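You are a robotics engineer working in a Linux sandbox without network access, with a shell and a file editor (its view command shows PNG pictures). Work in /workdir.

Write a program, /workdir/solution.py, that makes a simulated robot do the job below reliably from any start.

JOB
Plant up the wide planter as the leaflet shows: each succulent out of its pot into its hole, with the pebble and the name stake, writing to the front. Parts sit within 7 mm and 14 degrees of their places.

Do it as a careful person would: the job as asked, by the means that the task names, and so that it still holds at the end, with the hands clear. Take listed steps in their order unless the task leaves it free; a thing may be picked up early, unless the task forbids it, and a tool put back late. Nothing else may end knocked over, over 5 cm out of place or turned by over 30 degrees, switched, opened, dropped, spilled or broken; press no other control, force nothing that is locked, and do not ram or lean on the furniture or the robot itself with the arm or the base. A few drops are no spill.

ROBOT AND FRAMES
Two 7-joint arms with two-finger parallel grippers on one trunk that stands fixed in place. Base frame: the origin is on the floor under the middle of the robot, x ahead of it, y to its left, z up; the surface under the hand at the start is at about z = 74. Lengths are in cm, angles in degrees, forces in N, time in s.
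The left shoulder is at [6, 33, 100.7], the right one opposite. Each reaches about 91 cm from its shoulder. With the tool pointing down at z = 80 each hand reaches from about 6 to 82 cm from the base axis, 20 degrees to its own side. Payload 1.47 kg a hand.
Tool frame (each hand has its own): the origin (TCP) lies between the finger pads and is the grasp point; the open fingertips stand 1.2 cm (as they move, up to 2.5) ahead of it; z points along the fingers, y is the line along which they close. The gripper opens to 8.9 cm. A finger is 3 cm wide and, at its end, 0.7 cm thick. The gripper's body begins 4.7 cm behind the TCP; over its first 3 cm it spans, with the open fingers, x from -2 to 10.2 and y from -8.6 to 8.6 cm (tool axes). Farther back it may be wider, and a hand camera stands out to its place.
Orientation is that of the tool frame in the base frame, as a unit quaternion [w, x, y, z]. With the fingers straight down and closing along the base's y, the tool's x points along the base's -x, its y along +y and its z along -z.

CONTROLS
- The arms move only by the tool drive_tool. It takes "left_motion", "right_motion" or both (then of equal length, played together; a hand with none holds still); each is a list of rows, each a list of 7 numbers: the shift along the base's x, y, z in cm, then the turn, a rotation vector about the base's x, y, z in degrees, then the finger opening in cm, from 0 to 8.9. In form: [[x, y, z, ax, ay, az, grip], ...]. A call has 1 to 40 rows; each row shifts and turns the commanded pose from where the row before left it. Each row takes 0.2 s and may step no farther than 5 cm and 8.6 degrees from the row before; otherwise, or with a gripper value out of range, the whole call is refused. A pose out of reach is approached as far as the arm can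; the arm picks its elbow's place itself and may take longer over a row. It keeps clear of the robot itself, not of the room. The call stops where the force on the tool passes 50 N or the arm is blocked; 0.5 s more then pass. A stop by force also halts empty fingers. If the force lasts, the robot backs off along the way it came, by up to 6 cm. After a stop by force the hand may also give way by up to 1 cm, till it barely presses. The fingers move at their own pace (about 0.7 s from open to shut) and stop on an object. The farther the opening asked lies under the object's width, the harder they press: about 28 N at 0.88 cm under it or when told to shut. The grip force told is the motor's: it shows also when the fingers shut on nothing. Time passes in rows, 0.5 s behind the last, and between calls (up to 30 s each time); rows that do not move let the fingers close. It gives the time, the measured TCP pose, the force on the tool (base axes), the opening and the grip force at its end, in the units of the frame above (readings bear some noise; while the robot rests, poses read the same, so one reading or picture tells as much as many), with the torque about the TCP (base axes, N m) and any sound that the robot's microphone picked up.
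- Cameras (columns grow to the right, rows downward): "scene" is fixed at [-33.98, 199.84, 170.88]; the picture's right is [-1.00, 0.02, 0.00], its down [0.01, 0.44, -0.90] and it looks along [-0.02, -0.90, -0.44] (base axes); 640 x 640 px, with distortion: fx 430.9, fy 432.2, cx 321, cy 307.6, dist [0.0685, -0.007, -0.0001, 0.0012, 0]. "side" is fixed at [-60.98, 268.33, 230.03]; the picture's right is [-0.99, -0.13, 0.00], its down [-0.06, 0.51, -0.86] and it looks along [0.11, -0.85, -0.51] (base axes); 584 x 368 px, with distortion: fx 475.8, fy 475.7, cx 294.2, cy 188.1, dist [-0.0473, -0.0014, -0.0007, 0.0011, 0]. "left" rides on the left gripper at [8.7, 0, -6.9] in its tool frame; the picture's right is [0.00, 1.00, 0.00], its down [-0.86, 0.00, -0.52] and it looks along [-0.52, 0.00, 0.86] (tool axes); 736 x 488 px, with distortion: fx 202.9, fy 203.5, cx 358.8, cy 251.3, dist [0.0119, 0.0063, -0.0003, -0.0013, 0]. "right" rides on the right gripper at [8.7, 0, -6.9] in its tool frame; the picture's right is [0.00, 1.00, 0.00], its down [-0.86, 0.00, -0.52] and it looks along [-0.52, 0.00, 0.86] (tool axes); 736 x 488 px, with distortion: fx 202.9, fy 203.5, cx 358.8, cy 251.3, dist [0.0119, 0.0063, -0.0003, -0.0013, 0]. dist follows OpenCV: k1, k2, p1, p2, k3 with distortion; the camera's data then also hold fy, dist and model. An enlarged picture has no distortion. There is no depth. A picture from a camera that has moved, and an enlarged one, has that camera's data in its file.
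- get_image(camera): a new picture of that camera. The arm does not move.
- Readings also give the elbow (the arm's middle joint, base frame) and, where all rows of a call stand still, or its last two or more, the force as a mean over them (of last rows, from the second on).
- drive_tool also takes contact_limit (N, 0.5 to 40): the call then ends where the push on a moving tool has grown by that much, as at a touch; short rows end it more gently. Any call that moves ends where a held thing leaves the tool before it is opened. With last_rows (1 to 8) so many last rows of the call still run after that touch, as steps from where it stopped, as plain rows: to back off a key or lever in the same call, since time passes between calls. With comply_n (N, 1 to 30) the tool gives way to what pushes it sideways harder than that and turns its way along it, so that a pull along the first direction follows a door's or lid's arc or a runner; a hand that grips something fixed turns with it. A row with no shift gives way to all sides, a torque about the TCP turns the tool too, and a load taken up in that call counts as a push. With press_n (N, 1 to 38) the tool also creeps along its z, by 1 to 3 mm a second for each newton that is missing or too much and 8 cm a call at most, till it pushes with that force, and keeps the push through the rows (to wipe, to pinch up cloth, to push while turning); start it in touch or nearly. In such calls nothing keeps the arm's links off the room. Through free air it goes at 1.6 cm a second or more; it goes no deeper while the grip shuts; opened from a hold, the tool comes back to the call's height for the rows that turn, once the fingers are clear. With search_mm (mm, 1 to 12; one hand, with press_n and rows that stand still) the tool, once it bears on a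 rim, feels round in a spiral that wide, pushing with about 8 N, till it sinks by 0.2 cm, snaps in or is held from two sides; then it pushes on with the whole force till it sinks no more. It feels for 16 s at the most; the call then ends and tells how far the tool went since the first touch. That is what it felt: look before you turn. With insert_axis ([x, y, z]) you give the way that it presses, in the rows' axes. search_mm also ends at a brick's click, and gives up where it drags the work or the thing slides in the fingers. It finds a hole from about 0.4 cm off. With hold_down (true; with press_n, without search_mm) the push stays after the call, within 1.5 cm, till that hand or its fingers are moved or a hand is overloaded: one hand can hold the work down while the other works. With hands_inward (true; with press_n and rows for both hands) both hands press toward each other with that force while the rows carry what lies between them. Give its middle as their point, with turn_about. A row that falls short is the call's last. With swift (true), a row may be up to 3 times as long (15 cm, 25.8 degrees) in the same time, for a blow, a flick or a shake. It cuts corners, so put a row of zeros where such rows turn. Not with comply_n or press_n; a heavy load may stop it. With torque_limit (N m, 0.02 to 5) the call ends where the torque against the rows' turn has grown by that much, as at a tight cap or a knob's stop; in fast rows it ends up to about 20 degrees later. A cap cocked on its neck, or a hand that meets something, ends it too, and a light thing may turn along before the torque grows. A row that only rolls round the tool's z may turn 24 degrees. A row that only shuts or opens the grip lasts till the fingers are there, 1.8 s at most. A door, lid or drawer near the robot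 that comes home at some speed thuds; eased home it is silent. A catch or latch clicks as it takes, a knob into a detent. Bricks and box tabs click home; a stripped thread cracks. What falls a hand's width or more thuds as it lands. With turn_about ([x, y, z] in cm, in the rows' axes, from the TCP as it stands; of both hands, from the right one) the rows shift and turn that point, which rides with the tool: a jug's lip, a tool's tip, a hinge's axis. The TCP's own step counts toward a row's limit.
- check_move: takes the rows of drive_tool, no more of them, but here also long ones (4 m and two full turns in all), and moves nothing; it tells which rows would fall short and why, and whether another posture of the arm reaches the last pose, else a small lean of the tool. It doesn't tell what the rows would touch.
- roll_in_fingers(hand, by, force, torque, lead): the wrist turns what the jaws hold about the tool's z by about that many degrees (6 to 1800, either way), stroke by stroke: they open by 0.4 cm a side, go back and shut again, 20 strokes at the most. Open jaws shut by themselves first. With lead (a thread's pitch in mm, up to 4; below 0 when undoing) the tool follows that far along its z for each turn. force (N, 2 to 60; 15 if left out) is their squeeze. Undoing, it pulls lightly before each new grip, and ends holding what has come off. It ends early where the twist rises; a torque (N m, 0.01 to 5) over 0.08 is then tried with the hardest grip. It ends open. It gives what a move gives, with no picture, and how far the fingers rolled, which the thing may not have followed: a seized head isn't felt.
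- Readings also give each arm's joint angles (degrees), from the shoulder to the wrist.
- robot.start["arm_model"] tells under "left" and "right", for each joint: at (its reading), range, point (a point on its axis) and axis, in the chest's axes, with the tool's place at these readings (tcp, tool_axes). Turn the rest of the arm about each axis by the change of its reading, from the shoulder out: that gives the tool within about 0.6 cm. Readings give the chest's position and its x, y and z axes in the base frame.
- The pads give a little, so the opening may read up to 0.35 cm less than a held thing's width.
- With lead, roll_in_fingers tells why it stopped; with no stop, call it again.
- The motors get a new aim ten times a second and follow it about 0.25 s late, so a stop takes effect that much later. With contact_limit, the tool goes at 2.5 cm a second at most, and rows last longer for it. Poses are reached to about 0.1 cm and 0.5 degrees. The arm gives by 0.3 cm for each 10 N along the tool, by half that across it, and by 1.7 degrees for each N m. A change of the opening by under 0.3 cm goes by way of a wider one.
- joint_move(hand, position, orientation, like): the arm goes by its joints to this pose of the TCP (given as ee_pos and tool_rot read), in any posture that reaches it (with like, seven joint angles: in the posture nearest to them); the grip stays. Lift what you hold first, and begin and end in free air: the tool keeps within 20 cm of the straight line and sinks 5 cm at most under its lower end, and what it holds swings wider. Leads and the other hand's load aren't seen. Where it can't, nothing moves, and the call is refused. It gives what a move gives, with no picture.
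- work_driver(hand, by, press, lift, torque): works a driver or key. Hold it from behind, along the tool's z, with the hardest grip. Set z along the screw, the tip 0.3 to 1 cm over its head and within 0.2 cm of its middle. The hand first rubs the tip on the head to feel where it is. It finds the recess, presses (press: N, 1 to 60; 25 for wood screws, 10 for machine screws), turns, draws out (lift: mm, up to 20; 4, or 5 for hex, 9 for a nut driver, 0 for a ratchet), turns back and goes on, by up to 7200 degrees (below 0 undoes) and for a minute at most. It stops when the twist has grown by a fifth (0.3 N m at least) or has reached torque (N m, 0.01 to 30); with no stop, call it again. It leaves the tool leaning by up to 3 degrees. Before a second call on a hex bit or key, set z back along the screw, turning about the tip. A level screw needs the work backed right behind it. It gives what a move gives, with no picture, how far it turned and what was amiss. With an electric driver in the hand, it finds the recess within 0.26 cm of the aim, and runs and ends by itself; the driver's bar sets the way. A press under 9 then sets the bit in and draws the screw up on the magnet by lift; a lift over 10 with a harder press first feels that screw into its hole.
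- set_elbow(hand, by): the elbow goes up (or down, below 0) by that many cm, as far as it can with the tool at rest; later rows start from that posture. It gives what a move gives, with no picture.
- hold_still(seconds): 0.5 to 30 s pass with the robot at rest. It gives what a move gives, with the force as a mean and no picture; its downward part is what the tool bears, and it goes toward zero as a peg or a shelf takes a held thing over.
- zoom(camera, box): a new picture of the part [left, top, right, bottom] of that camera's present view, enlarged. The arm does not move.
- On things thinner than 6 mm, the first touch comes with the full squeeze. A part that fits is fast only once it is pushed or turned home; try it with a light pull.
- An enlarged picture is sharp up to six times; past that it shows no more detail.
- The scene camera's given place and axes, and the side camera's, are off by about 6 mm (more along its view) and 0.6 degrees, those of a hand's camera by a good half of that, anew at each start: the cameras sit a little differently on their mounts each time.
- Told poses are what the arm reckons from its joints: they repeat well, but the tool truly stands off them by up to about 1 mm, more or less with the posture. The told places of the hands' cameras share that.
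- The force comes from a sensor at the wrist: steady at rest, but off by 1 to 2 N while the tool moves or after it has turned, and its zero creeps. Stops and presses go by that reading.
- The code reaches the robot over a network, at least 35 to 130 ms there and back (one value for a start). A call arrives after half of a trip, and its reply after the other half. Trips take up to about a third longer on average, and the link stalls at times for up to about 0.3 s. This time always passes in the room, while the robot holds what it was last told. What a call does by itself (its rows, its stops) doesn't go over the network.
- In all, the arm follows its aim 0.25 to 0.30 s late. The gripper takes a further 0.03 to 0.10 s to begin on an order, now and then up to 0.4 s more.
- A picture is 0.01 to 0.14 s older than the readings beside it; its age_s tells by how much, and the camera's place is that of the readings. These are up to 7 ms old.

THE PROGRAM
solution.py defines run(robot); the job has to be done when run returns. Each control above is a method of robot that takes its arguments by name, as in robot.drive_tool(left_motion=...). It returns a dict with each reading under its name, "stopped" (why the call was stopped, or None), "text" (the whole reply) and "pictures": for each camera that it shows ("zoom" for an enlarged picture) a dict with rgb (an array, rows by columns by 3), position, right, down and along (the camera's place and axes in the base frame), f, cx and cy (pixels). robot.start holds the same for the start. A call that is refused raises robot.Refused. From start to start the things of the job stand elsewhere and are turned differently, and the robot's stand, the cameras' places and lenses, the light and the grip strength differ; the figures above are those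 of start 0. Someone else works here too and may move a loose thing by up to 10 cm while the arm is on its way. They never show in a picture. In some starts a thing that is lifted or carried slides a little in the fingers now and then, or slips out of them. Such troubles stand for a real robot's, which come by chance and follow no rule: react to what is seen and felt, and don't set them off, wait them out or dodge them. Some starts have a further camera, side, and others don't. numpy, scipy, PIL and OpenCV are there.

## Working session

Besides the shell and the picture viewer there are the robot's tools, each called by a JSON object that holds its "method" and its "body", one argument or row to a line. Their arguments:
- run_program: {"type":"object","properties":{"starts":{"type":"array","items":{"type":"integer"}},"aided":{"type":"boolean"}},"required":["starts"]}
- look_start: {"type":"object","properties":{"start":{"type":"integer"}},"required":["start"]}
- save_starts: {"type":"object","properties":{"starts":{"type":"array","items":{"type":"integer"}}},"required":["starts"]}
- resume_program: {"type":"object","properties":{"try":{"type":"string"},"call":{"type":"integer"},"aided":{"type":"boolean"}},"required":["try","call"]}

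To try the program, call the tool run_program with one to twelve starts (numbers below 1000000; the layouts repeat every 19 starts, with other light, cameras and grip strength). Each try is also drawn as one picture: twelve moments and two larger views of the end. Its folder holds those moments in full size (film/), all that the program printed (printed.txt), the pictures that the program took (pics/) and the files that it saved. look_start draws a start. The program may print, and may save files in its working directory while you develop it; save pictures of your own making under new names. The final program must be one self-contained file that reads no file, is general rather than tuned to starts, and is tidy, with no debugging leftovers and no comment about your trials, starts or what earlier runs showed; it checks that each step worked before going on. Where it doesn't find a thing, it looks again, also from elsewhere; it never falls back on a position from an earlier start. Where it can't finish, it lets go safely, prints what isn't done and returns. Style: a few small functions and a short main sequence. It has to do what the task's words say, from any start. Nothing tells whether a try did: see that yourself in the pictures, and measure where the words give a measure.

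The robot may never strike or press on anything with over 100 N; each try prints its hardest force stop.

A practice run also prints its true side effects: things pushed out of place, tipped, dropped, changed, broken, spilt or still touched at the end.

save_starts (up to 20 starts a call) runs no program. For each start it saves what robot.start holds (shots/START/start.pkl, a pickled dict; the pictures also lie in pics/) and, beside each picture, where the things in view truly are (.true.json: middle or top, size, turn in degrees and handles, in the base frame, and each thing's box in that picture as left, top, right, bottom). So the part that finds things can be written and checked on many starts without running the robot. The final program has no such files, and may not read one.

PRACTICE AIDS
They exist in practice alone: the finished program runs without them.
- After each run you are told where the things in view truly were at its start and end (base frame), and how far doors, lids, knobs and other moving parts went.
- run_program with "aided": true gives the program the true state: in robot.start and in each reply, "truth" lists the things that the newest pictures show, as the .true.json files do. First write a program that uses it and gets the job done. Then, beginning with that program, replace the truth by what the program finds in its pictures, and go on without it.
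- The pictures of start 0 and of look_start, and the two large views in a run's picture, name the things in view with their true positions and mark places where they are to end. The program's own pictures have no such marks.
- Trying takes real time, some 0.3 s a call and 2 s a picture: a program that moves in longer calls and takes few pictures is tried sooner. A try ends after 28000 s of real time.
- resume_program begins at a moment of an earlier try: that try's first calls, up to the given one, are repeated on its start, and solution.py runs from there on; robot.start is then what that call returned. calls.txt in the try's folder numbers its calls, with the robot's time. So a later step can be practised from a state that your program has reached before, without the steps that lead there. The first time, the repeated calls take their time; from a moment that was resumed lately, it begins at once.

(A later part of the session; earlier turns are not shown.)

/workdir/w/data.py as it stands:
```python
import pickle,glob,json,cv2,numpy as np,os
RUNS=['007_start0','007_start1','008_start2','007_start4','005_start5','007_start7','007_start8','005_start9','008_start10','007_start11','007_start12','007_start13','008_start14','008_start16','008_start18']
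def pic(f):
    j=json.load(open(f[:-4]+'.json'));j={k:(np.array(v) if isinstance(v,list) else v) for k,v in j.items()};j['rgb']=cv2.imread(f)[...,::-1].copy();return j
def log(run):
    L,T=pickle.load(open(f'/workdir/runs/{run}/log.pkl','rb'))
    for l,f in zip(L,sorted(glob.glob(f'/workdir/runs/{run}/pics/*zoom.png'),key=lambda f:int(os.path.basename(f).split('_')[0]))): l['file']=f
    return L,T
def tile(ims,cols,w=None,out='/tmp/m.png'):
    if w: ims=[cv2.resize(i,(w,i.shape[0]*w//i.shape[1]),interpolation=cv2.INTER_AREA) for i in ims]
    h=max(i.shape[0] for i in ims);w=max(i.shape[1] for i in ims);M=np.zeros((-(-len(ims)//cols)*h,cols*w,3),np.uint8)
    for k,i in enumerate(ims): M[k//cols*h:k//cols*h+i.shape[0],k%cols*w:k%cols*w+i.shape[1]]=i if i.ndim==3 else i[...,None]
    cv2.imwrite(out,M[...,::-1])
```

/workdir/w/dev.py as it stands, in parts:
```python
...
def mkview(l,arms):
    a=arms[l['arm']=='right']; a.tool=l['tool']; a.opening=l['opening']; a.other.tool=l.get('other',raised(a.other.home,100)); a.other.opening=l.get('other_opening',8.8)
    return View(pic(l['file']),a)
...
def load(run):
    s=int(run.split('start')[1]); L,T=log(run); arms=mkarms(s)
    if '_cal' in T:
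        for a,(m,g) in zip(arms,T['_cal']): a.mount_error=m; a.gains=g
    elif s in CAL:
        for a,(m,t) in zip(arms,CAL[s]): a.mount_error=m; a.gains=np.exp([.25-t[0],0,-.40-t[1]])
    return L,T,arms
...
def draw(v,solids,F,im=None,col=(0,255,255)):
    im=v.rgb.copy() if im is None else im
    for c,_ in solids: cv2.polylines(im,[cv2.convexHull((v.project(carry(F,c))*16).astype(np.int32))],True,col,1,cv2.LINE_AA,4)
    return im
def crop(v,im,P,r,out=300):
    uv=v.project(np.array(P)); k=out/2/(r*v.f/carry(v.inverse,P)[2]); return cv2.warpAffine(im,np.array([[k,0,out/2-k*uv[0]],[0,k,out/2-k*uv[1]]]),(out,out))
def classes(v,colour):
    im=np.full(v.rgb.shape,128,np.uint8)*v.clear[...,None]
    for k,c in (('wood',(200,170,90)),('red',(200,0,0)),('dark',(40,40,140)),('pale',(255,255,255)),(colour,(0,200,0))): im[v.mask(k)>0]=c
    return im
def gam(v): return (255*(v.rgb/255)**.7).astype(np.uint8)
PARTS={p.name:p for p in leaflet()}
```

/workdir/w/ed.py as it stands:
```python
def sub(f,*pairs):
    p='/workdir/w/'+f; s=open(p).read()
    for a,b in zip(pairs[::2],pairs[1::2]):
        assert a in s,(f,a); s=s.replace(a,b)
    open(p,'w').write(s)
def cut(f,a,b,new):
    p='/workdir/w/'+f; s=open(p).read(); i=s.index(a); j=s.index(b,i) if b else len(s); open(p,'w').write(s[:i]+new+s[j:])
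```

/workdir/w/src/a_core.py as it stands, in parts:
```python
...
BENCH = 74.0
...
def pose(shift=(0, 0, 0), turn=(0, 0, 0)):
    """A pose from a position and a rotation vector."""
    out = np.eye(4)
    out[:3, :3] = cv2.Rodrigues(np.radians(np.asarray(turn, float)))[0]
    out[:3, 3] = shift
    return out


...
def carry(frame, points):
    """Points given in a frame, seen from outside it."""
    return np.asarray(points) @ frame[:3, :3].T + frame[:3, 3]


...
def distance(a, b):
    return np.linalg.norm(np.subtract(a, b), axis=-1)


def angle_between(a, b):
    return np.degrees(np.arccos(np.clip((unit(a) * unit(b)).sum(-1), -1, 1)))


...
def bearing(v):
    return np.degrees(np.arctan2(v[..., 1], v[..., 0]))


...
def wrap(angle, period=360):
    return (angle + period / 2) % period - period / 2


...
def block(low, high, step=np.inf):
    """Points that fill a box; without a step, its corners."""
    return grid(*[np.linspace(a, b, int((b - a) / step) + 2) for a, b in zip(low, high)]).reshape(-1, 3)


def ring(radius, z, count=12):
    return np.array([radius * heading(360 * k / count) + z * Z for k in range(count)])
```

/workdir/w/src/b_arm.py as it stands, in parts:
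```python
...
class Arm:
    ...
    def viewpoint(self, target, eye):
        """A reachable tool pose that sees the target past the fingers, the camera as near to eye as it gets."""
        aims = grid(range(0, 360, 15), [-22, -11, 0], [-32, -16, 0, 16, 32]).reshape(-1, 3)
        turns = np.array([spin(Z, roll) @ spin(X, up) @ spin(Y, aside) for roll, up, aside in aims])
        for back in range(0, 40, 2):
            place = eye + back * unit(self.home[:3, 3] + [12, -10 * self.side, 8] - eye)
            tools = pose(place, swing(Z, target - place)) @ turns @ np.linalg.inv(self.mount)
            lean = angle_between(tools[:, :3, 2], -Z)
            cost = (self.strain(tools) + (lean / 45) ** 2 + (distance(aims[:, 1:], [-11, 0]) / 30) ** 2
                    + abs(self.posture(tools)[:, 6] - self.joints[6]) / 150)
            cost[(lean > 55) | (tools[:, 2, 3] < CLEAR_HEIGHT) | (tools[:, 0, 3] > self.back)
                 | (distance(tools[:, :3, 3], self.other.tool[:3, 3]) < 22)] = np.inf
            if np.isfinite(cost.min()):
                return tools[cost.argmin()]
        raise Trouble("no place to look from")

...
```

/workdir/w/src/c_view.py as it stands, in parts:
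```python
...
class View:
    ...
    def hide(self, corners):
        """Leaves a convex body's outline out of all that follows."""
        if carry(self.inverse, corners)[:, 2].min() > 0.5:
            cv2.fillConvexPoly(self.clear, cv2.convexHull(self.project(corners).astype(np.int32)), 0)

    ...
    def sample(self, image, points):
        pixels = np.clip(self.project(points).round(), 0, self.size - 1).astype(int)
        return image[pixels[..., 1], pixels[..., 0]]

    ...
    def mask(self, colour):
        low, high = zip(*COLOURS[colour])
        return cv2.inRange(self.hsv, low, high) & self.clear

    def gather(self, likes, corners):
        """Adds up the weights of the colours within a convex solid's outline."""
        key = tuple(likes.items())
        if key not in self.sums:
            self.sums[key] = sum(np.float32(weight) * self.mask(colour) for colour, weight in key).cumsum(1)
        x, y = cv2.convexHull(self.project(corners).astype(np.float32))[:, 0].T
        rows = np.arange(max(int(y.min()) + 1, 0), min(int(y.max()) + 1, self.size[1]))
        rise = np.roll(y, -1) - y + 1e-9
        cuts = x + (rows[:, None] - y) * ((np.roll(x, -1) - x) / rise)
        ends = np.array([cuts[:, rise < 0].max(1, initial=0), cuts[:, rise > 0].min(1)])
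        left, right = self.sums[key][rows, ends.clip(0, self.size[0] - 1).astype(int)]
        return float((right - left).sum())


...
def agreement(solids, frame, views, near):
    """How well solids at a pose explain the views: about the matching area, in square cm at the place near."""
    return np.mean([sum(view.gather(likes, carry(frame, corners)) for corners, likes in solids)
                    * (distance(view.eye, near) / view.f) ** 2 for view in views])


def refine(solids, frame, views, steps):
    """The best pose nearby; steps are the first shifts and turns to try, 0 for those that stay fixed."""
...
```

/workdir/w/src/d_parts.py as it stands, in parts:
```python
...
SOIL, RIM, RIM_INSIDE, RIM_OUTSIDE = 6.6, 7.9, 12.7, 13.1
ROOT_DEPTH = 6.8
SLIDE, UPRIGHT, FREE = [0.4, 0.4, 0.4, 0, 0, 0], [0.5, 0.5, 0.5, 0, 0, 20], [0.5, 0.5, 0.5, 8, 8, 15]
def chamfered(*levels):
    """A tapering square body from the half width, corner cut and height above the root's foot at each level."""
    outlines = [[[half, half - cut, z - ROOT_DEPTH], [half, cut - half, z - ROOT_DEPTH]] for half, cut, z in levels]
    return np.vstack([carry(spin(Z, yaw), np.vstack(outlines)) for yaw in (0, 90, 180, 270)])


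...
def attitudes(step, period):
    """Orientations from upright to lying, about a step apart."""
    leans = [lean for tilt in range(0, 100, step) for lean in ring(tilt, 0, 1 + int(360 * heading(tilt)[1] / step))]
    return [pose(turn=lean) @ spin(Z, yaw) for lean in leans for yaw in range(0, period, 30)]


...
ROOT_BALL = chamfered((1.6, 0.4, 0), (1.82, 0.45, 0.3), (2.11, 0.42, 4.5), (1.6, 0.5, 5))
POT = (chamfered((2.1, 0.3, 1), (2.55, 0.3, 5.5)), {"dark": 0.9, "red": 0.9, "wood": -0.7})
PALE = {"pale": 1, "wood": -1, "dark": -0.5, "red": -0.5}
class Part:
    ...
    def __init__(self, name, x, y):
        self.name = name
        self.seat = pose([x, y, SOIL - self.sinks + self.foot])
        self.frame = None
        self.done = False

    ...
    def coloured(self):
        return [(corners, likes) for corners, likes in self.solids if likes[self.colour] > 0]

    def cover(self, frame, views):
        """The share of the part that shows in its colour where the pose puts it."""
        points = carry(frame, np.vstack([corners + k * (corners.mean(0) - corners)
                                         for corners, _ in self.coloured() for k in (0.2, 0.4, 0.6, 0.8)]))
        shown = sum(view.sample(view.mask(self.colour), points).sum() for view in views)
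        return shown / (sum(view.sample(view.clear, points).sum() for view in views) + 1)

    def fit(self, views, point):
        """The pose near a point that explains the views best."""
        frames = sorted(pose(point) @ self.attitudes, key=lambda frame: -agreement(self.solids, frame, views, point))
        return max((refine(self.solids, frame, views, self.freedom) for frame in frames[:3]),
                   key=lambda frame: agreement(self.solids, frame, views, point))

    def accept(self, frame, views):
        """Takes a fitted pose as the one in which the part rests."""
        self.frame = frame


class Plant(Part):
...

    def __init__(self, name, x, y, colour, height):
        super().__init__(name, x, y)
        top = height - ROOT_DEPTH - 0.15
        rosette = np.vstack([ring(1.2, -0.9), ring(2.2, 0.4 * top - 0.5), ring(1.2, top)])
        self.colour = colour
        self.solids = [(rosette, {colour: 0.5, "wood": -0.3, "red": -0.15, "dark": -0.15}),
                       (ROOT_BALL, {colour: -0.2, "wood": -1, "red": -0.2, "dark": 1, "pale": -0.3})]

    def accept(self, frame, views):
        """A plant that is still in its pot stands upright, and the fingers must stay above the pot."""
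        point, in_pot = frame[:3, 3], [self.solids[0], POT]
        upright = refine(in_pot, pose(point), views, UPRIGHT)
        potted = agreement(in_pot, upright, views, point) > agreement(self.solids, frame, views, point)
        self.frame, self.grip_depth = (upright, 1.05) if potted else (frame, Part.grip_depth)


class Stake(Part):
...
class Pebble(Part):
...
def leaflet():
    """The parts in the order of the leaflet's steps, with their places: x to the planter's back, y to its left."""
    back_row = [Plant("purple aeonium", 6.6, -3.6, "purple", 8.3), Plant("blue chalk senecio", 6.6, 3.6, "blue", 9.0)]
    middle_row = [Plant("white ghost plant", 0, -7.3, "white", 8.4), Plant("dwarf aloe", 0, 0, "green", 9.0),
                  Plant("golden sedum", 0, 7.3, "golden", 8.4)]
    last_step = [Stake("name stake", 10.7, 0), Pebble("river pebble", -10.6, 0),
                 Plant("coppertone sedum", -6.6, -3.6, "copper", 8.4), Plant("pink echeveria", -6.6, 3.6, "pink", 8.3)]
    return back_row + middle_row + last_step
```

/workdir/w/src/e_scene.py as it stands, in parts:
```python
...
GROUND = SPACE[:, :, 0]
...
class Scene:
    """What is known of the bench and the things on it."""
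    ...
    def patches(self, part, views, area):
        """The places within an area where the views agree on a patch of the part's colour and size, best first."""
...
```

View /workdir/start0/pics/000_left.png

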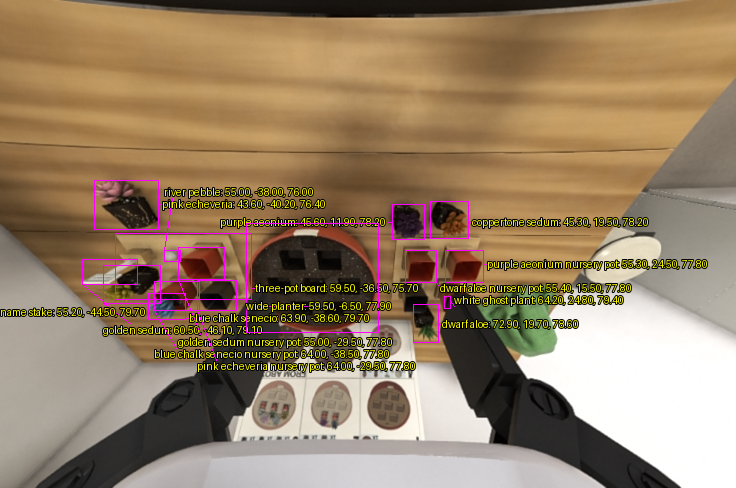

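```bash
cd /workdir/w; cat > t.py <<'E'
from dev import *
L,T,arms=load('012_start0')
ims=[]
for i in [82,83,84,89,90,91,92,108,109,110,116,118]:
    l=L[i]; v=mkview(l,arms); P=l['T']['river pebble']['centre']
    im=gam(v); e=cv2.Canny(v.clear*255,50,100); im[e>0]=(0,255,255)
    c=crop(v,im,P,5,380); cv2.putText(c,f"{i} {l['tag']}",(5,20),0,.6,(255,0,0),2); ims.append(c)
tile(ims,4)
E
python t.py; grep -n "" ../runs/012_start0/calls.txt | sed -n '345,362p' | cut -c1-260
```

```text
345:345 582.8 s drive_tool
346:346 585.4 s joint_move
347:347 585.5 s zoom
348:348 588.2 s joint_move
349:349 590.7 s joint_move
350:350 590.7 s zoom
351:351 590.8 s zoom
352:352 592.6 s joint_move
353:353 594.5 s joint_move
354:354 597.7 s drive_tool
355:355 598.4 s joint_move
356:356 603.0 s drive_tool
357:357 608.5 s drive_tool
358:358 609.5 s drive_tool
359:359 612.2 s drive_tool
360:360 613.7 s joint_move
361:361 615.2 s joint_move
362:362 616.8 s joint_move
```

View /tmp/m.png

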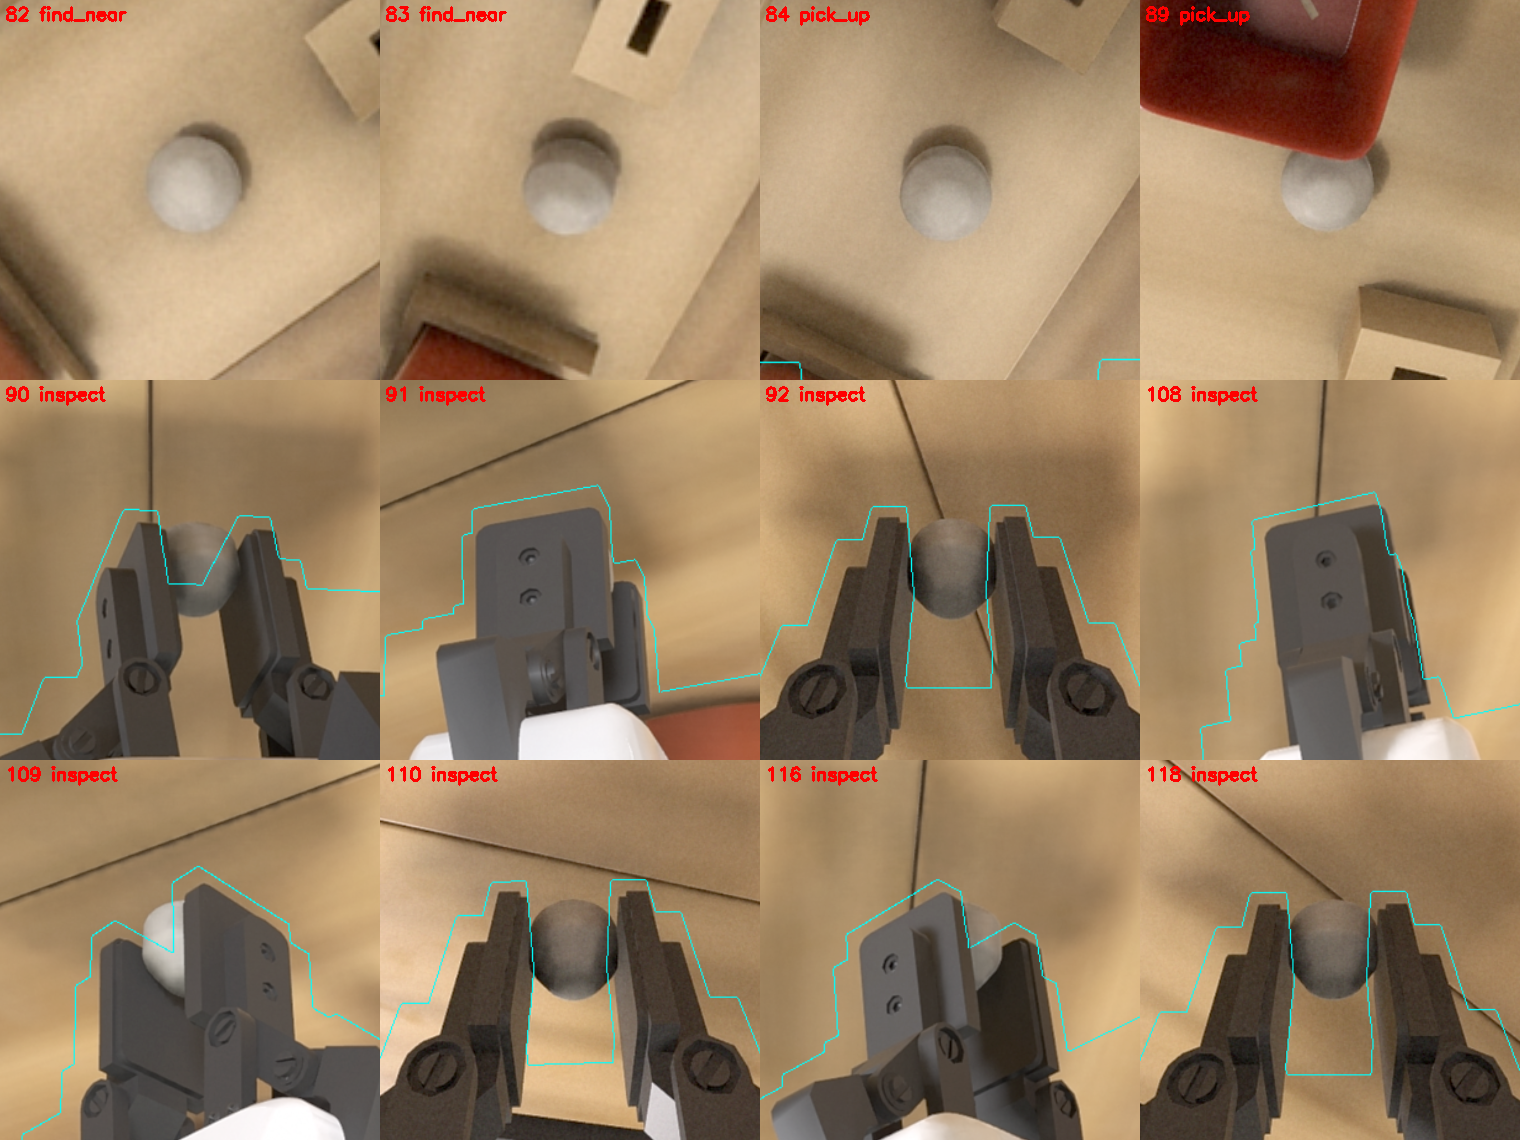

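```bash
cd /workdir/w; cat exp1.py; cat > t.py <<'E'
from dev import *
import collections
for r in RUNS[:2]+['010_start0','011_start0','012_start0']:
    L,T=log(r); print(r,collections.Counter((l['tag']) for l in L), list(L[-1].keys()))
for n in N:
    S=set()
    for r in RUNS:
        L,T=log(r)
        if n in T: S.add(tuple(T[n]['size']))
    print(n,S)
E
python t.py
```

```text
def camera_pose(picture):
    axes = Rotation.from_matrix(np.array([picture["right"], picture["down"], picture["along"]]).T)
    return pose(picture["position"], axes.as_rotvec(degrees=True))
LOG = []
class View:
    def __init__(self, pic, arm):
        LOG.append(dict(tag=TAG[0], arm=arm.name, tool=arm.tool, opening=arm.opening, joints=arm.joints, other=arm.other.tool, other_opening=arm.other.opening, T=dict(T)))
TAG = ['']
T = {}
def run(robot):
    import pickle
    np.set_printoptions(precision=2, suppress=True)
    arms = [Arm(robot, 'left'), Arm(robot, 'right')]
    T.update({t['name']: t for t in robot.start['truth']})
    class P:
        def __getattr__(s, k):
            def f(**kw):
                try: r = getattr(robot, k)(**kw)
                except robot.Refused as e: print('REFUSED', TAG, e); raise
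                T.update({t['name']: t for t in r.get('truth', [])})
                if r['stopped'] or 'out of reach' in r['text']: print(k, TAG, str(r['stopped'])[:50], [l[-90:] for l in r['text'].split('\n') if 'reach' in l])
                return r
            return f
    P.Refused = robot.Refused
    for a in arms: a.robot = P()
    arms[0].other, arms[1].other = arms[::-1]
    for a in arms: a.swing_to(a.home)
    c = np.array(T['wide planter']['centre']); c[2] = 80.6
    def show(w, n, a):
        t = T[n]; print(' ', w, t['centre'], t['yaw'], t['tilt'], t['foot_top_z'], 'tcp', a.tool[:3, 3], a.opening, a.force)
    for n, h in [('purple aeonium', (6.6, -3.6)), ('blue chalk senecio', (6.6, 3.6)), ('white ghost plant', (0, -7.3)), ('dwarf aloe', (0, 0)), ('name stake', (10.7, 0)), ('golden sedum', (0, 7.3)), ('coppertone sedum', (-6.6, -3.6))]:
        t = T[n]; a = arms[int(t['centre'][1] < c[1])]; TAG[0] = n
        F = pose([*t['centre'][:2], t['foot_top_z'][0]], (t['yaw'] + 90) * Z)
        best = None
        stake = n == 'name stake'
        if stake: F = pose([-.25, 0, 0]) @ F @ spin(Y, 3)
        for yaw in ([180] if stake else range(0, 360, 15)):
            for tilt in range(0, 50, 5):
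                G = pose((8.6 if stake else 7.3) * Z) @ spin(Z, yaw) @ DOWN @ spin(Y, tilt) @ pose(-1.0 * Z)
                for k in range(1 if stake else 4):
                    H = pose(c + [*h, 0], 90 * k * Z)
                    cost = a.strain([F @ G, raised(H @ G, 5), raised(H @ G, -5), raised(F @ G, 12)]).sum() + tilt / 30
                    if best is None or cost < best[0]: best = cost, G, H, yaw, tilt
        cost, G, H, yaw, tilt = best
        print(n, a.name, round(cost, 2), yaw, tilt)
        a.other.park(); a.set_grip(6.8)
        a.travel(raised(F @ G, 8)); a.snap(F[:3, 3] + 5 * Z, 8); show('pre', n, a)
        a.move(F @ G, contact_limit=5); a.set_grip(0); a.snap(F[:3, 3] + 5 * Z, 7); show('grip', n, a)
        a.move(raised(F @ G, 6), 1.5)
        S = pose([37, -3 * a.side, 77]) @ pose(turn=(bearing(np.array([37, -3 * a.side, 77]) - a.shoulder) - bearing(H[:3, 3] - a.shoulder)) * Z) @ pose(-H[:3, 3]) @ H
        a.travel(S @ G, 97); a.snap(S[:3, 3] + 5 * Z, 7); show('spot', n, a)
        o = a.other
        for off in ([-4, 28 * o.side, 22], [20, 20 * o.side, 22]):
            o.travel(o.viewpoint(S[:3, 3] + 4 * Z, S[:3, 3] + off)); o.snap(S[:3, 3] + 4 * Z, 7)
        o.park()
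        a.travel(raised(H @ G, 4), 97); a.snap(H[:3, 3] + 5 * Z, 9); show('over', n, a)
        a.move(raised(H @ G, 0.7), contact_limit=3); a.snap(H[:3, 3] + 3 * Z, 6)
        a.move(raised(H @ G, -6.5), 0.4, contact_limit=3); a.snap(H[:3, 3], 7); show('down', n, a)
        a.set_grip(a.opening + 1.2); a.move(raised(a.tool, 8)); a.snap(H[:3, 3], 7); show('free', n, a)
    TAG[0] = 'end'
    for a in arms:
        for off in ([-16, -12, 22], [-16, 12, 22], [0, 12, 22], [0, -12, 22], [-2, 0, 28]):
            a.look(c, off, 14.5)
        a.park()
    pickle.dump((LOG, T), open('log.pkl', 'wb'))
007_start0 Counter({'cal': 10, 'side': 8, 'white ghost plant': 3, 'coppertone sedum': 3, 'purple aeonium': 3, 'dwarf aloe': 3, 'pink echeveria': 3, 'blue chalk senecio': 3, 'golden sedum': 3, 'name stake': 3, 'river pebble': 3, 'home': 2, 'leaflet': 2}) ['tag', 'arm', 'tool', 'opening', 'joints', 'post', 'file']
007_start1 Counter({'cal': 10, 'side': 8, 'white ghost plant': 3, 'coppertone sedum': 3, 'purple aeonium': 3, 'dwarf aloe': 3, 'pink echeveria': 3, 'blue chalk senecio': 3, 'golden sedum': 3, 'name stake': 3, 'river pebble': 3, 'home': 2, 'leaflet': 2}) ['tag', 'arm', 'tool', 'opening', 'joints', 'post', 'file']
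010_start0 Counter({'end': 10, 'purple aeonium': 9, 'blue chalk senecio': 9, 'white ghost plant': 9, 'dwarf aloe': 9, 'name stake': 9, 'golden sedum': 9, 'coppertone sedum': 9}) ['tag', 'arm', 'tool', 'opening', 'joints', 'other', 'other_opening', 'T', 'file']
011_start0 Counter({'inspect': 119, 'find_near': 72, 'pick_up': 17, 'survey': 12, 'find_planter': 8}) ['tag', 'part', 'arm', 'tool', 'opening', 'other', 'other_opening', 'T', 'F', 'n', 'file']
012_start0 Counter({'find_near': 44, 'inspect': 27, 'install': 18, 'survey': 12, 'pick_up': 10, 'find_planter': 8}) ['tag', 'part', 'arm', 'tool', 'opening', 'other', 'other_opening', 'T', 'F', 'n', 'file']
white ghost plant {(4.7, 4.5, 8.4)}
coppertone sedum {(4.4, 5.0, 8.4)}
purple aeonium {(5.1, 5.2, 8.3)}
dwarf aloe {(4.9, 4.3, 9.2)}
pink echeveria {(5.0, 5.3, 8.3)}
blue chalk senecio {(4.4, 4.5, 9.0)}
golden sedum {(4.6, 4.5, 8.4)}
```

```bash
cd /workdir/w; cat > t.py <<'E'
from dev import *
cases={n:[] for n in N}
for r in RUNS:
    L,T,arms=load(r)
    for n in N:
        t=T.get(n)
        if not t or t['tilt']>1: continue
        vs=[mkview(l,arms) for l in L if l['tag']==n]
        if len(vs)<3: continue
        p=PARTS[n]
        F=pose([*t['centre'][:2],t['foot_top_z'][0]+p.foot],(t['yaw'])*Z)
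        for v in vs: v.gather(p.solids[0][1],carry(F,p.solids[0][0])); v.rgb=None; del v.hsv
        cases[n].append((F,vs))
for n in N:
    p=PARTS[n]; likes=p.solids[0][1]
    def sol(q): return [(np.vstack([ring(1.2,q[0]),ring(q[1],q[2]),ring(q[3],q[4])]),likes)]
    def f(q): return -np.mean([agreement(sol(q),F,vs,F[:3,3]) for F,vs in cases[n]])
    c=p.solids[0][0]; q0=np.array([c[0,2],c[12,0],c[12,2],c[24,0],c[24,2]])
    r=minimize(f,q0,method='Nelder-Mead',options=dict(initial_simplex=q0+.3*np.eye(6,5,-1),xatol=.02,fatol=.002))
    def bias(q):
        d=np.array([refine(sol(q),F,vs,SLIDE)[:3,3]-F[:3,3] for F,vs in cases[n]]); return d.mean(0),d.std(0)
    print(n,len(cases[n]),q0,round(f(q0),2),'->',r.x,round(r.fun,2),'bias',*bias(q0),'->',*bias(r.x),flush=True)
E
time python t.py
```

```text
white ghost plant 15 [-0.9   2.2   0.08  1.2   1.45] -5.4 -> [-0.77  2.34 -0.13  1.37  1.21] -5.52 bias [-0.07 -0.18 -0.09] [0.06 0.07 0.04] -> [-0.08 -0.14  0.01] [0.06 0.06 0.05]
coppertone sedum 15 [-0.9   2.2   0.08  1.2   1.45] -4.95 -> [-0.02  2.19 -0.38  2.1   0.43] -5.04 bias [-0.07 -0.04 -0.04] [0.15 0.18 0.06] -> [-0.05 -0.05  0.01] [0.14 0.17 0.06]
purple aeonium 13 [-0.9   2.2   0.04  1.2   1.35] -6.32 -> [-0.9   2.57 -0.37  1.46  1.3 ] -7.06 bias [ 0.03 -0.    0.1 ] [0.2  0.19 0.07] -> [ 0.03  0.02 -0.05] [0.19 0.18 0.07]
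dwarf aloe 10 [-0.9   2.2   0.32  1.2   2.05] -3.82 -> [-0.47  1.8   0.22  1.44  1.66] -4.15 bias [0.05 0.02 0.07] [0.2  0.06 0.08] -> [-0.01 -0.   -0.  ] [0.14 0.07 0.05]
pink echeveria 9 [-0.9   2.2   0.04  1.2   1.35] -5.14 -> [-0.61  2.53 -0.23  1.13  1.46] -5.54 bias [-0.19 -0.04  0.16] [0.17 0.18 0.06] -> [-0.12 -0.04  0.03] [0.16 0.14 0.04]
blue chalk senecio 14 [-0.9   2.2   0.32  1.2   2.05] -5.06 -> [-0.7   2.08  0.41  1.82  1.49] -5.18 bias [-0.04  0.03  0.25] [0.11 0.12 0.06] -> [-0.02  0.02  0.01] [0.1  0.13 0.08]
golden sedum 11 [-0.9   2.2   0.08  1.2   1.45] -5.38 -> [-0.52  2.26 -0.14  1.33  1.32] -5.43 bias [ 0.04  0.08 -0.06] [0.15 0.13 0.08] -> [0.02 0.08 0.01] [0.15 0.13 0.07]
real	0m39.783s
user	0m37.996s
sys	0m1.228s
```

```bash
cd /workdir/w; python - <<'E'
from ed import *
sub('src/d_parts.py',
'''    def __init__(self, name, x, y, colour, height):
        super().__init__(name, x, y)
        top = height - ROOT_DEPTH - 0.15
        rosette = np.vstack([ring(1.2, -0.9), ring(2.2, 0.4 * top - 0.5), ring(1.2, top)])
''','''    def __init__(self, name, x, y, colour, widest, top):
        """The rosette is given by its radius and height where it is widest and at its top."""
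        super().__init__(name, x, y)
        rosette = np.vstack([ring(1.2, -0.75), ring(*widest), ring(*top)])
''',
'"wood": -0.3, "red": -0.15, "dark": -0.15})','"wood": -0.3, "red": -0.3, "dark": -0.3})')
cut('src/d_parts.py','    back_row = [',None,'''    return [Plant("purple aeonium", 6.6, -3.6, "purple", (2.55, -0.35), (1.45, 1.3)),
            Plant("blue chalk senecio", 6.6, 3.6, "blue", (2.1, 0.4), (1.8, 1.5)),
            Plant("white ghost plant", 0, -7.3, "white", (2.35, -0.15), (1.35, 1.2)),
            Plant("dwarf aloe", 0, 0, "green", (1.8, 0.2), (1.45, 1.65)),
            Plant("golden sedum", 0, 7.3, "golden", (2.25, -0.15), (1.35, 1.3)),
            Stake("name stake", 10.7, 0),
            Pebble("river pebble", -10.6, 0),
            Plant("coppertone sedum", -6.6, -3.6, "copper", (2.2, -0.1), (1.3, 1.3)),
            Plant("pink echeveria", -6.6, 3.6, "pink", (2.5, -0.25), (1.15, 1.45))]
''')
E
cat > ev1.py <<'E'
from dev import *
from multiprocessing import Pool
def err(p,F,t): return np.r_[carry(F,[0,0,t['size'][2]/2-p.foot])-t['centre'],angle_between(F[:3,2],Z)-t['tilt'],wrap(bearing(F[:3,0])-t['yaw'],90) if t['tilt']<5 else 0]
def one(r):
    cv2.setNumThreads(1)
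    L,T,arms=load(r); out=[]
    pl=pose([*T['wide planter']['centre'][:2],74])
    for n in N:
        t=T.get(n); vs=[mkview(l,arms) for l in L if l['tag']==n]
        if not t or len(vs)<3: continue
        p=PARTS[n]
        s=Scene.__new__(Scene); s.planter=pl; s.parts=[]; s.on_bench=np.ones(GROUND.shape[:2],bool)
        places=s.patches(p,vs,distance(GROUND[...,:2],t['centre'][:2])<8)
        for v in vs: v.hide(carry(pl,ring(RIM_INSIDE,RIM,60)))
        if not len(places): print(r,n,'no place'); continue
        F=p.fit(vs,places[0]); c=p.cover(F,vs); p.accept(F,vs)
        out.append((r,n,t['tilt'],t['foot_top_z'][0],p.grip_depth,c,err(p,p.frame,t)))
    return out
if __name__=='__main__':
    R=sum(Pool(2).map(one,RUNS),[])
    for n in N:
        for kind,f in (('pot',lambda o:o[3]==75.2),('up',lambda o:o[3]!=75.2 and o[2]<5)):
            e=np.array([o[6] for o in R if o[1]==n and f(o)])
            if len(e): print(n[:8],kind,len(e),e.mean(0),abs(e).max(0),'cover',round(min(o[5] for o in R if o[1]==n and f(o)),2))
    for o in R:
        if o[2]>=5 or (o[4]<1.5)!=(o[3]==75.2): print(o[0],o[1][:8],*o[2:5],round(o[5],2),o[6])
E
time python ev1.py
cat > t.py <<'E'
from dev import *
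L,T,arms=load('012_start0')
for n in N:
    ls=[l for l in L if l['tag']=='install' and l['part']==n]
    if not ls: continue
    vs=[mkview(l,arms) for l in ls]; p=PARTS[n]; seat=T['_planter']@p.seat
    print(n,[refine(p.coloured(),seat,v,SLIDE)[:3,3]-seat[:3,3] for v in (vs,vs[:2])])
E
python t.py
```

```text
white gh pot 15 [ 0.01 -0.17  0.04  0.    0.35] [0.12 0.31 0.13 0.   1.15] cover 0.69
copperto pot 2 [-0.2   0.06 -0.07  0.    1.7 ] [0.23 0.08 0.08 0.   2.09] cover 0.91
copperto up 13 [-0.01 -0.02 -0.13  1.63 -0.19] [0.24 0.32 0.29 4.71 2.04] cover 0.76
purple a up 13 [ 0.08  0.04 -0.25  1.54 -0.55] [0.37 0.29 0.39 3.75 3.34] cover 0.74
dwarf al pot 1 [-0.14 -0.07  0.06  0.    0.56] [0.14 0.07 0.06 0.   0.56] cover 0.93
dwarf al up 9 [ 0.09  0.   -0.22  1.38  0.45] [0.37 0.13 0.82 3.3  3.24] cover 0.87
pink ech pot 1 [-0.27 -0.16 -0.03  0.   -1.22] [0.27 0.16 0.03 0.   1.22] cover 0.88
pink ech up 8 [-0.03 -0.15 -0.21  0.   -0.52] [ 0.33  0.39  0.32  0.   37.66] cover 0.77
blue cha pot 1 [ 0.04  0.07  0.2   0.   -0.14] [0.04 0.07 0.2  0.   0.14] cover 0.93
blue cha up 13 [ 0.01 -0.02 -0.14  1.35  0.36] [0.19 0.26 0.26 3.16 2.48] cover 0.85
golden s up 11 [ 0.07  0.03 -0.12  2.22  0.54] [0.26 0.23 0.25 5.82 2.16] cover 0.84
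007_start0 pink ech 85 73.3 1.8 0.82 [ 0.09 -0.41 -0.19  3.44  0.  ]
007_start1 dwarf al 86 73.6 1.8 0.94 [ 0.06 -0.02 -0.14  6.11  0.  ]
007_start1 pink ech 82 73.1 1.8 0.67 [ 0.15 -0.15  0.28 18.62  0.  ]
008_start2 purple a 86 73.5 1.8 0.75 [ 0.08 -0.03 -0.24 -3.73  0.  ]
008_start2 pink ech 0 74.0 1.05 0.86 [ -0.16  -0.11  -0.07   0.   -22.75]
005_start5 dwarf al 86 73.3 1.8 0.94 [ 0.09  0.02 -0.04 -1.18  0.  ]
005_start5 pink ech 82 73.1 1.8 0.72 [ 0.18 -0.22  0.11  0.67  0.  ]
005_start5 golden s 18 73.9 1.05 0.86 [  0.19   0.76  -0.27 -18.     0.  ]
007_start7 dwarf al 19 73.9 1.8 0.92 [0.03 0.01 0.14 0.15 0.  ]
007_start7 pink ech 0 74.0 1.05 0.77 [ 0.   -0.39 -0.32  0.   -8.57]
007_start8 dwarf al 86 73.6 1.8 0.96 [ 0.09 -0.03  0.02  1.44  0.  ]
007_start8 pink ech 0 74.0 1.05 0.94 [ 0.33  0.08 -0.15  0.   25.87]
007_start8 blue cha 86 73.6 1.8 0.97 [ 0.16 -0.1  -0.01 -6.49  0.  ]
007_start8 golden s 86 73.6 1.8 0.93 [ 0.21  0.11 -0.21  3.3   0.  ]
005_start9 pink ech 80 73.0 1.8 0.87 [0.27 0.05 0.07 0.49 0.  ]
005_start9 golden s 85 73.3 1.8 0.91 [ 0.17  0.12  0.14 -2.84  0.  ]
008_start10 pink ech 0 74.0 1.05 0.88 [ 0.02 -0.34 -0.14  0.   35.37]
007_start11 dwarf al 18 73.8 1.05 0.93 [  0.45  -0.13  -0.92 -18.     0.  ]
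007_start11 pink ech 0 74.0 1.05 0.8 [-0.06 -0.34 -0.29  0.   -6.63]
007_start11 golden s 32 73.8 1.05 0.87 [  0.42   0.87  -0.31 -32.     0.  ]
007_start12 pink ech 0 74.0 1.05 0.89 [-0.21  0.04 -0.25  0.   16.82]
007_start13 purple a 84 73.3 1.8 0.77 [-0.18  0.02 -0.08 -0.44  0.  ]
007_start13 pink ech 80 73.0 1.8 0.81 [0.13 0.03 0.21 1.05 0.  ]
008_start14 dwarf al 0 74.0 1.05 0.9 [ 0.37 -0.13 -0.82  0.    0.37]
008_start14 pink ech 0 74.9 1.05 0.88 [-0.2  -0.16 -0.21  0.   -6.6 ]
008_start16 pink ech 85 73.3 1.8 0.87 [ 0.16 -0.29 -0.31  1.07  0.  ]
008_start18 pink ech 0 74.0 1.05 0.9 [  0.02  -0.    -0.21   0.   -37.66]
white ghost plant [array([-0.07, -0.11,  0.32]), array([-0.07, -0.05,  0.3 ])]
purple aeonium [array([0.06, 0.1 , 0.14]), array([0.08, 0.11, 0.11])]
dwarf aloe [array([ 0.15, -0.05,  0.25]), array([0.11, 0.09, 0.33])]
blue chalk senecio [array([ 0.18, -0.15,  0.14]), array([ 0.14, -0.2 ,  0.2 ])]
golden sedum [array([ 0.27, -0.11,  0.21]), array([ 0.18, -0.01,  0.21])]
real	1m31.292s
user	2m44.322s
sys	0m5.801s
```

```bash
cd /workdir/w; python - <<'E'
from ed import *
sub('src/c_view.py',
'''        """Adds up the weights of the colours within a convex solid's outline."""''',
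'''        """Adds up the weights of the colours within a convex solid's outline; a pixel counts for its first match."""''',
'''sum(np.float32(weight) * self.mask(colour) for colour, weight in key).cumsum(1)''',
'''np.select([self.mask(colour) > 0 for colour in likes], list(likes.values())).cumsum(1, np.float32)''')
sub('src/d_parts.py',
'''POT = (chamfered((2.1, 0.3, 1), (2.55, 0.3, 5.5)), {"dark": 0.9, "red": 0.9, "wood": -0.7})''',
'''POT, POT_FLOOR = chamfered((2.1, 0.3, 1), (2.55, 0.3, 5.5)), 1.2''',
'''        point, in_pot = frame[:3, 3], [self.solids[0], POT]
        upright = refine(in_pot, pose(point), views, UPRIGHT)
        potted = agreement(in_pot, upright, views, point) > agreement(self.solids, frame, views, point)
''','''        point, in_pot = frame[:3, 3], [self.solids[0], (POT, {self.colour: -0.2, "wood": -0.7, "dark": 0.9, "red": 0.9})]
        upright = refine(in_pot, pose(point), views, UPRIGHT)
        potted = (upright[2, 3] - self.foot > BENCH + POT_FLOOR - 0.4
                  and agreement(in_pot, upright, views, point) > agreement(self.solids, frame, views, point))
''',
'''(ROOT_BALL, {colour: -0.2, "wood": -1, "red": -0.2, "dark": 1, "pale": -0.3})''','''(ROOT_BALL, {colour: -0.2, "wood": -1, "dark": 1, "red": -0.2, "pale": -0.3})''',
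'for yaw in range(0, period, 30)]','for yaw in wrap(np.arange(0, period, 30), period)]')
cut('src/d_parts.py','    def fit(self','    def accept','''    def fit(self, views, guess):
        """The pose near the guessed place that explains the views best."""
        merit = functools.partial(agreement, self.solids, views=views, near=guess[:3, 3])
        frames = sorted(guess @ self.attitudes, key=merit)[-3:]
        return max((refine(self.solids, frame, views, self.freedom) for frame in frames), key=merit)

''')
sub('ev1.py','p.fit(vs,places[0])','p.fit(vs,pose(places[0]))')
E
time python ev1.py
```

```text
white gh pot 15 [ 0.01 -0.17  0.02  0.    0.53] [0.13 0.31 0.09 0.   1.36] cover 0.71
copperto pot 2 [-0.19  0.06 -0.11  0.    1.61] [0.22 0.08 0.12 0.   2.08] cover 0.9
copperto up 13 [-0.01 -0.02 -0.17  1.75 -0.18] [0.25 0.31 0.31 5.69 2.13] cover 0.77
purple a up 13 [ 0.08  0.04 -0.25  1.48 -0.44] [0.37 0.28 0.38 3.26 3.47] cover 0.73
dwarf al pot 1 [-0.13 -0.09  0.02  0.    0.34] [0.13 0.09 0.02 0.   0.34] cover 0.93
dwarf al up 9 [ 0.06  0.02 -0.14  1.94  1.  ] [0.17 0.1  0.31 4.17 4.15] cover 0.87
pink ech pot 1 [-0.06 -0.8   0.05 18.36  5.23] [ 0.06  0.8   0.05 18.36  5.23] cover 0.88
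pink ech up 8 [-0.08 -0.12 -0.22  3.81  2.87] [ 0.32  0.51  0.44 15.11 11.58] cover 0.78
blue cha pot 1 [ 0.05  0.06  0.19  0.   -0.5 ] [0.05 0.06 0.19 0.   0.5 ] cover 0.92
blue cha up 13 [ 0.02 -0.01 -0.14  1.43  0.27] [0.19 0.25 0.26 3.19 2.28] cover 0.85
golden s up 11 [ 0.08  0.02 -0.17  2.32  0.82] [0.26 0.25 0.35 6.51 3.45] cover 0.84
007_start0 pink ech 85 73.3 1.8 0.82 [ 0.09 -0.41 -0.21  3.7   0.  ]
007_start1 dwarf al 86 73.6 1.8 0.94 [ 0.06 -0.02 -0.14  6.11  0.  ]
007_start1 pink ech 82 73.1 1.8 0.67 [ 0.14 -0.16  0.23 18.39  0.  ]
008_start2 purple a 86 73.5 1.8 0.73 [ 0.08 -0.04 -0.25 -4.26  0.  ]
007_start4 pink ech 0 75.2 1.8 0.88 [-0.06 -0.8   0.05 18.36  5.23]
005_start5 dwarf al 86 73.3 1.8 0.94 [ 0.09  0.02 -0.04 -1.18  0.  ]
005_start5 pink ech 82 73.1 1.8 0.71 [ 0.19 -0.23  0.12  0.57  0.  ]
005_start5 golden s 18 73.9 1.8 0.87 [ 0.08 -0.05 -0.26  4.52  0.  ]
007_start7 dwarf al 19 73.9 1.8 0.92 [0.03 0.01 0.14 0.14 0.  ]
007_start8 dwarf al 86 73.6 1.8 0.96 [ 0.09 -0.03  0.02  1.44  0.  ]
007_start8 blue cha 86 73.6 1.8 0.97 [ 0.16 -0.1  -0.01 -6.49  0.  ]
007_start8 golden s 86 73.6 1.8 0.95 [ 0.21  0.1  -0.21  3.53  0.  ]
005_start9 pink ech 80 73.0 1.8 0.87 [0.29 0.05 0.04 1.32 0.  ]
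005_start9 golden s 85 73.3 1.8 0.94 [ 0.16  0.06  0.04 -1.3   0.  ]
007_start11 dwarf al 18 73.8 1.8 0.91 [ 0.04 -0.03 -0.06 -0.01  0.  ]
007_start11 golden s 32 73.8 1.8 0.86 [ 0.24 -0.07 -0.26  3.77  0.  ]
007_start13 purple a 84 73.3 1.8 0.76 [-0.19  0.02 -0.09 -0.16  0.  ]
007_start13 pink ech 80 73.0 1.8 0.8 [0.14 0.03 0.2  1.06 0.  ]
008_start16 pink ech 85 73.3 1.8 0.86 [ 0.16 -0.31 -0.33  1.48  0.  ]
real	1m29.508s
user	2m42.486s
sys	0m5.294s
```

```bash
cd /workdir/w; cat > t.py <<'E'
from dev import *
ims=[]
for r in ['007_start4','007_start1','007_start7','008_start18']:
    L,T,arms=load(r); n='pink echeveria'; p=PARTS[n]; t=T[n]
    vs=[mkview(l,arms) for l in L if l['tag']==n]
    pl=pose([*T['wide planter']['centre'][:2],74])
    s=Scene.__new__(Scene); s.planter=pl; s.parts=[]; s.on_bench=np.ones(GROUND.shape[:2],bool)
    places=s.patches(p,vs,distance(GROUND[...,:2],t['centre'][:2])<8)
    F=p.fit(vs,pose(places[0]))
    for v in vs:
        ims+=[crop(v,draw(v,p.solids,F,gam(v)),t['centre'],6,250),crop(v,classes(v,'pink'),t['centre'],6,250)]
    px=np.vstack([v.sample(v.hsv,carry(F,block([-1.3,-1.3,0],[1.3,1.3,.8],.1))) for v in vs])
    print(r,np.percentile(px,[2,10,50,90,98],axis=0).T)
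tile(ims,6)
E
python t.py
```

```text
007_start4 [[-6.05 -4.01  0.22  4.25  6.97]
 [ 0.29  0.33  0.41  0.5   0.58]
 [ 0.18  0.32  0.66  1.16  1.39]]
007_start1 [[ 0.72  1.81  4.47  9.64 19.83]
 [ 0.32  0.37  0.43  0.5   0.57]
 [ 0.2   0.34  0.64  0.93  1.07]]
007_start7 [[-2.55 -0.89  2.21  6.27 10.95]
 [ 0.3   0.35  0.43  0.54  0.64]
 [ 0.12  0.21  0.54  0.97  1.18]]
008_start18 [[-1.54 -0.22  2.54  6.16  8.95]
 [ 0.31  0.35  0.42  0.51  0.58]
 [ 0.22  0.36  0.68  1.18  1.4 ]]
```

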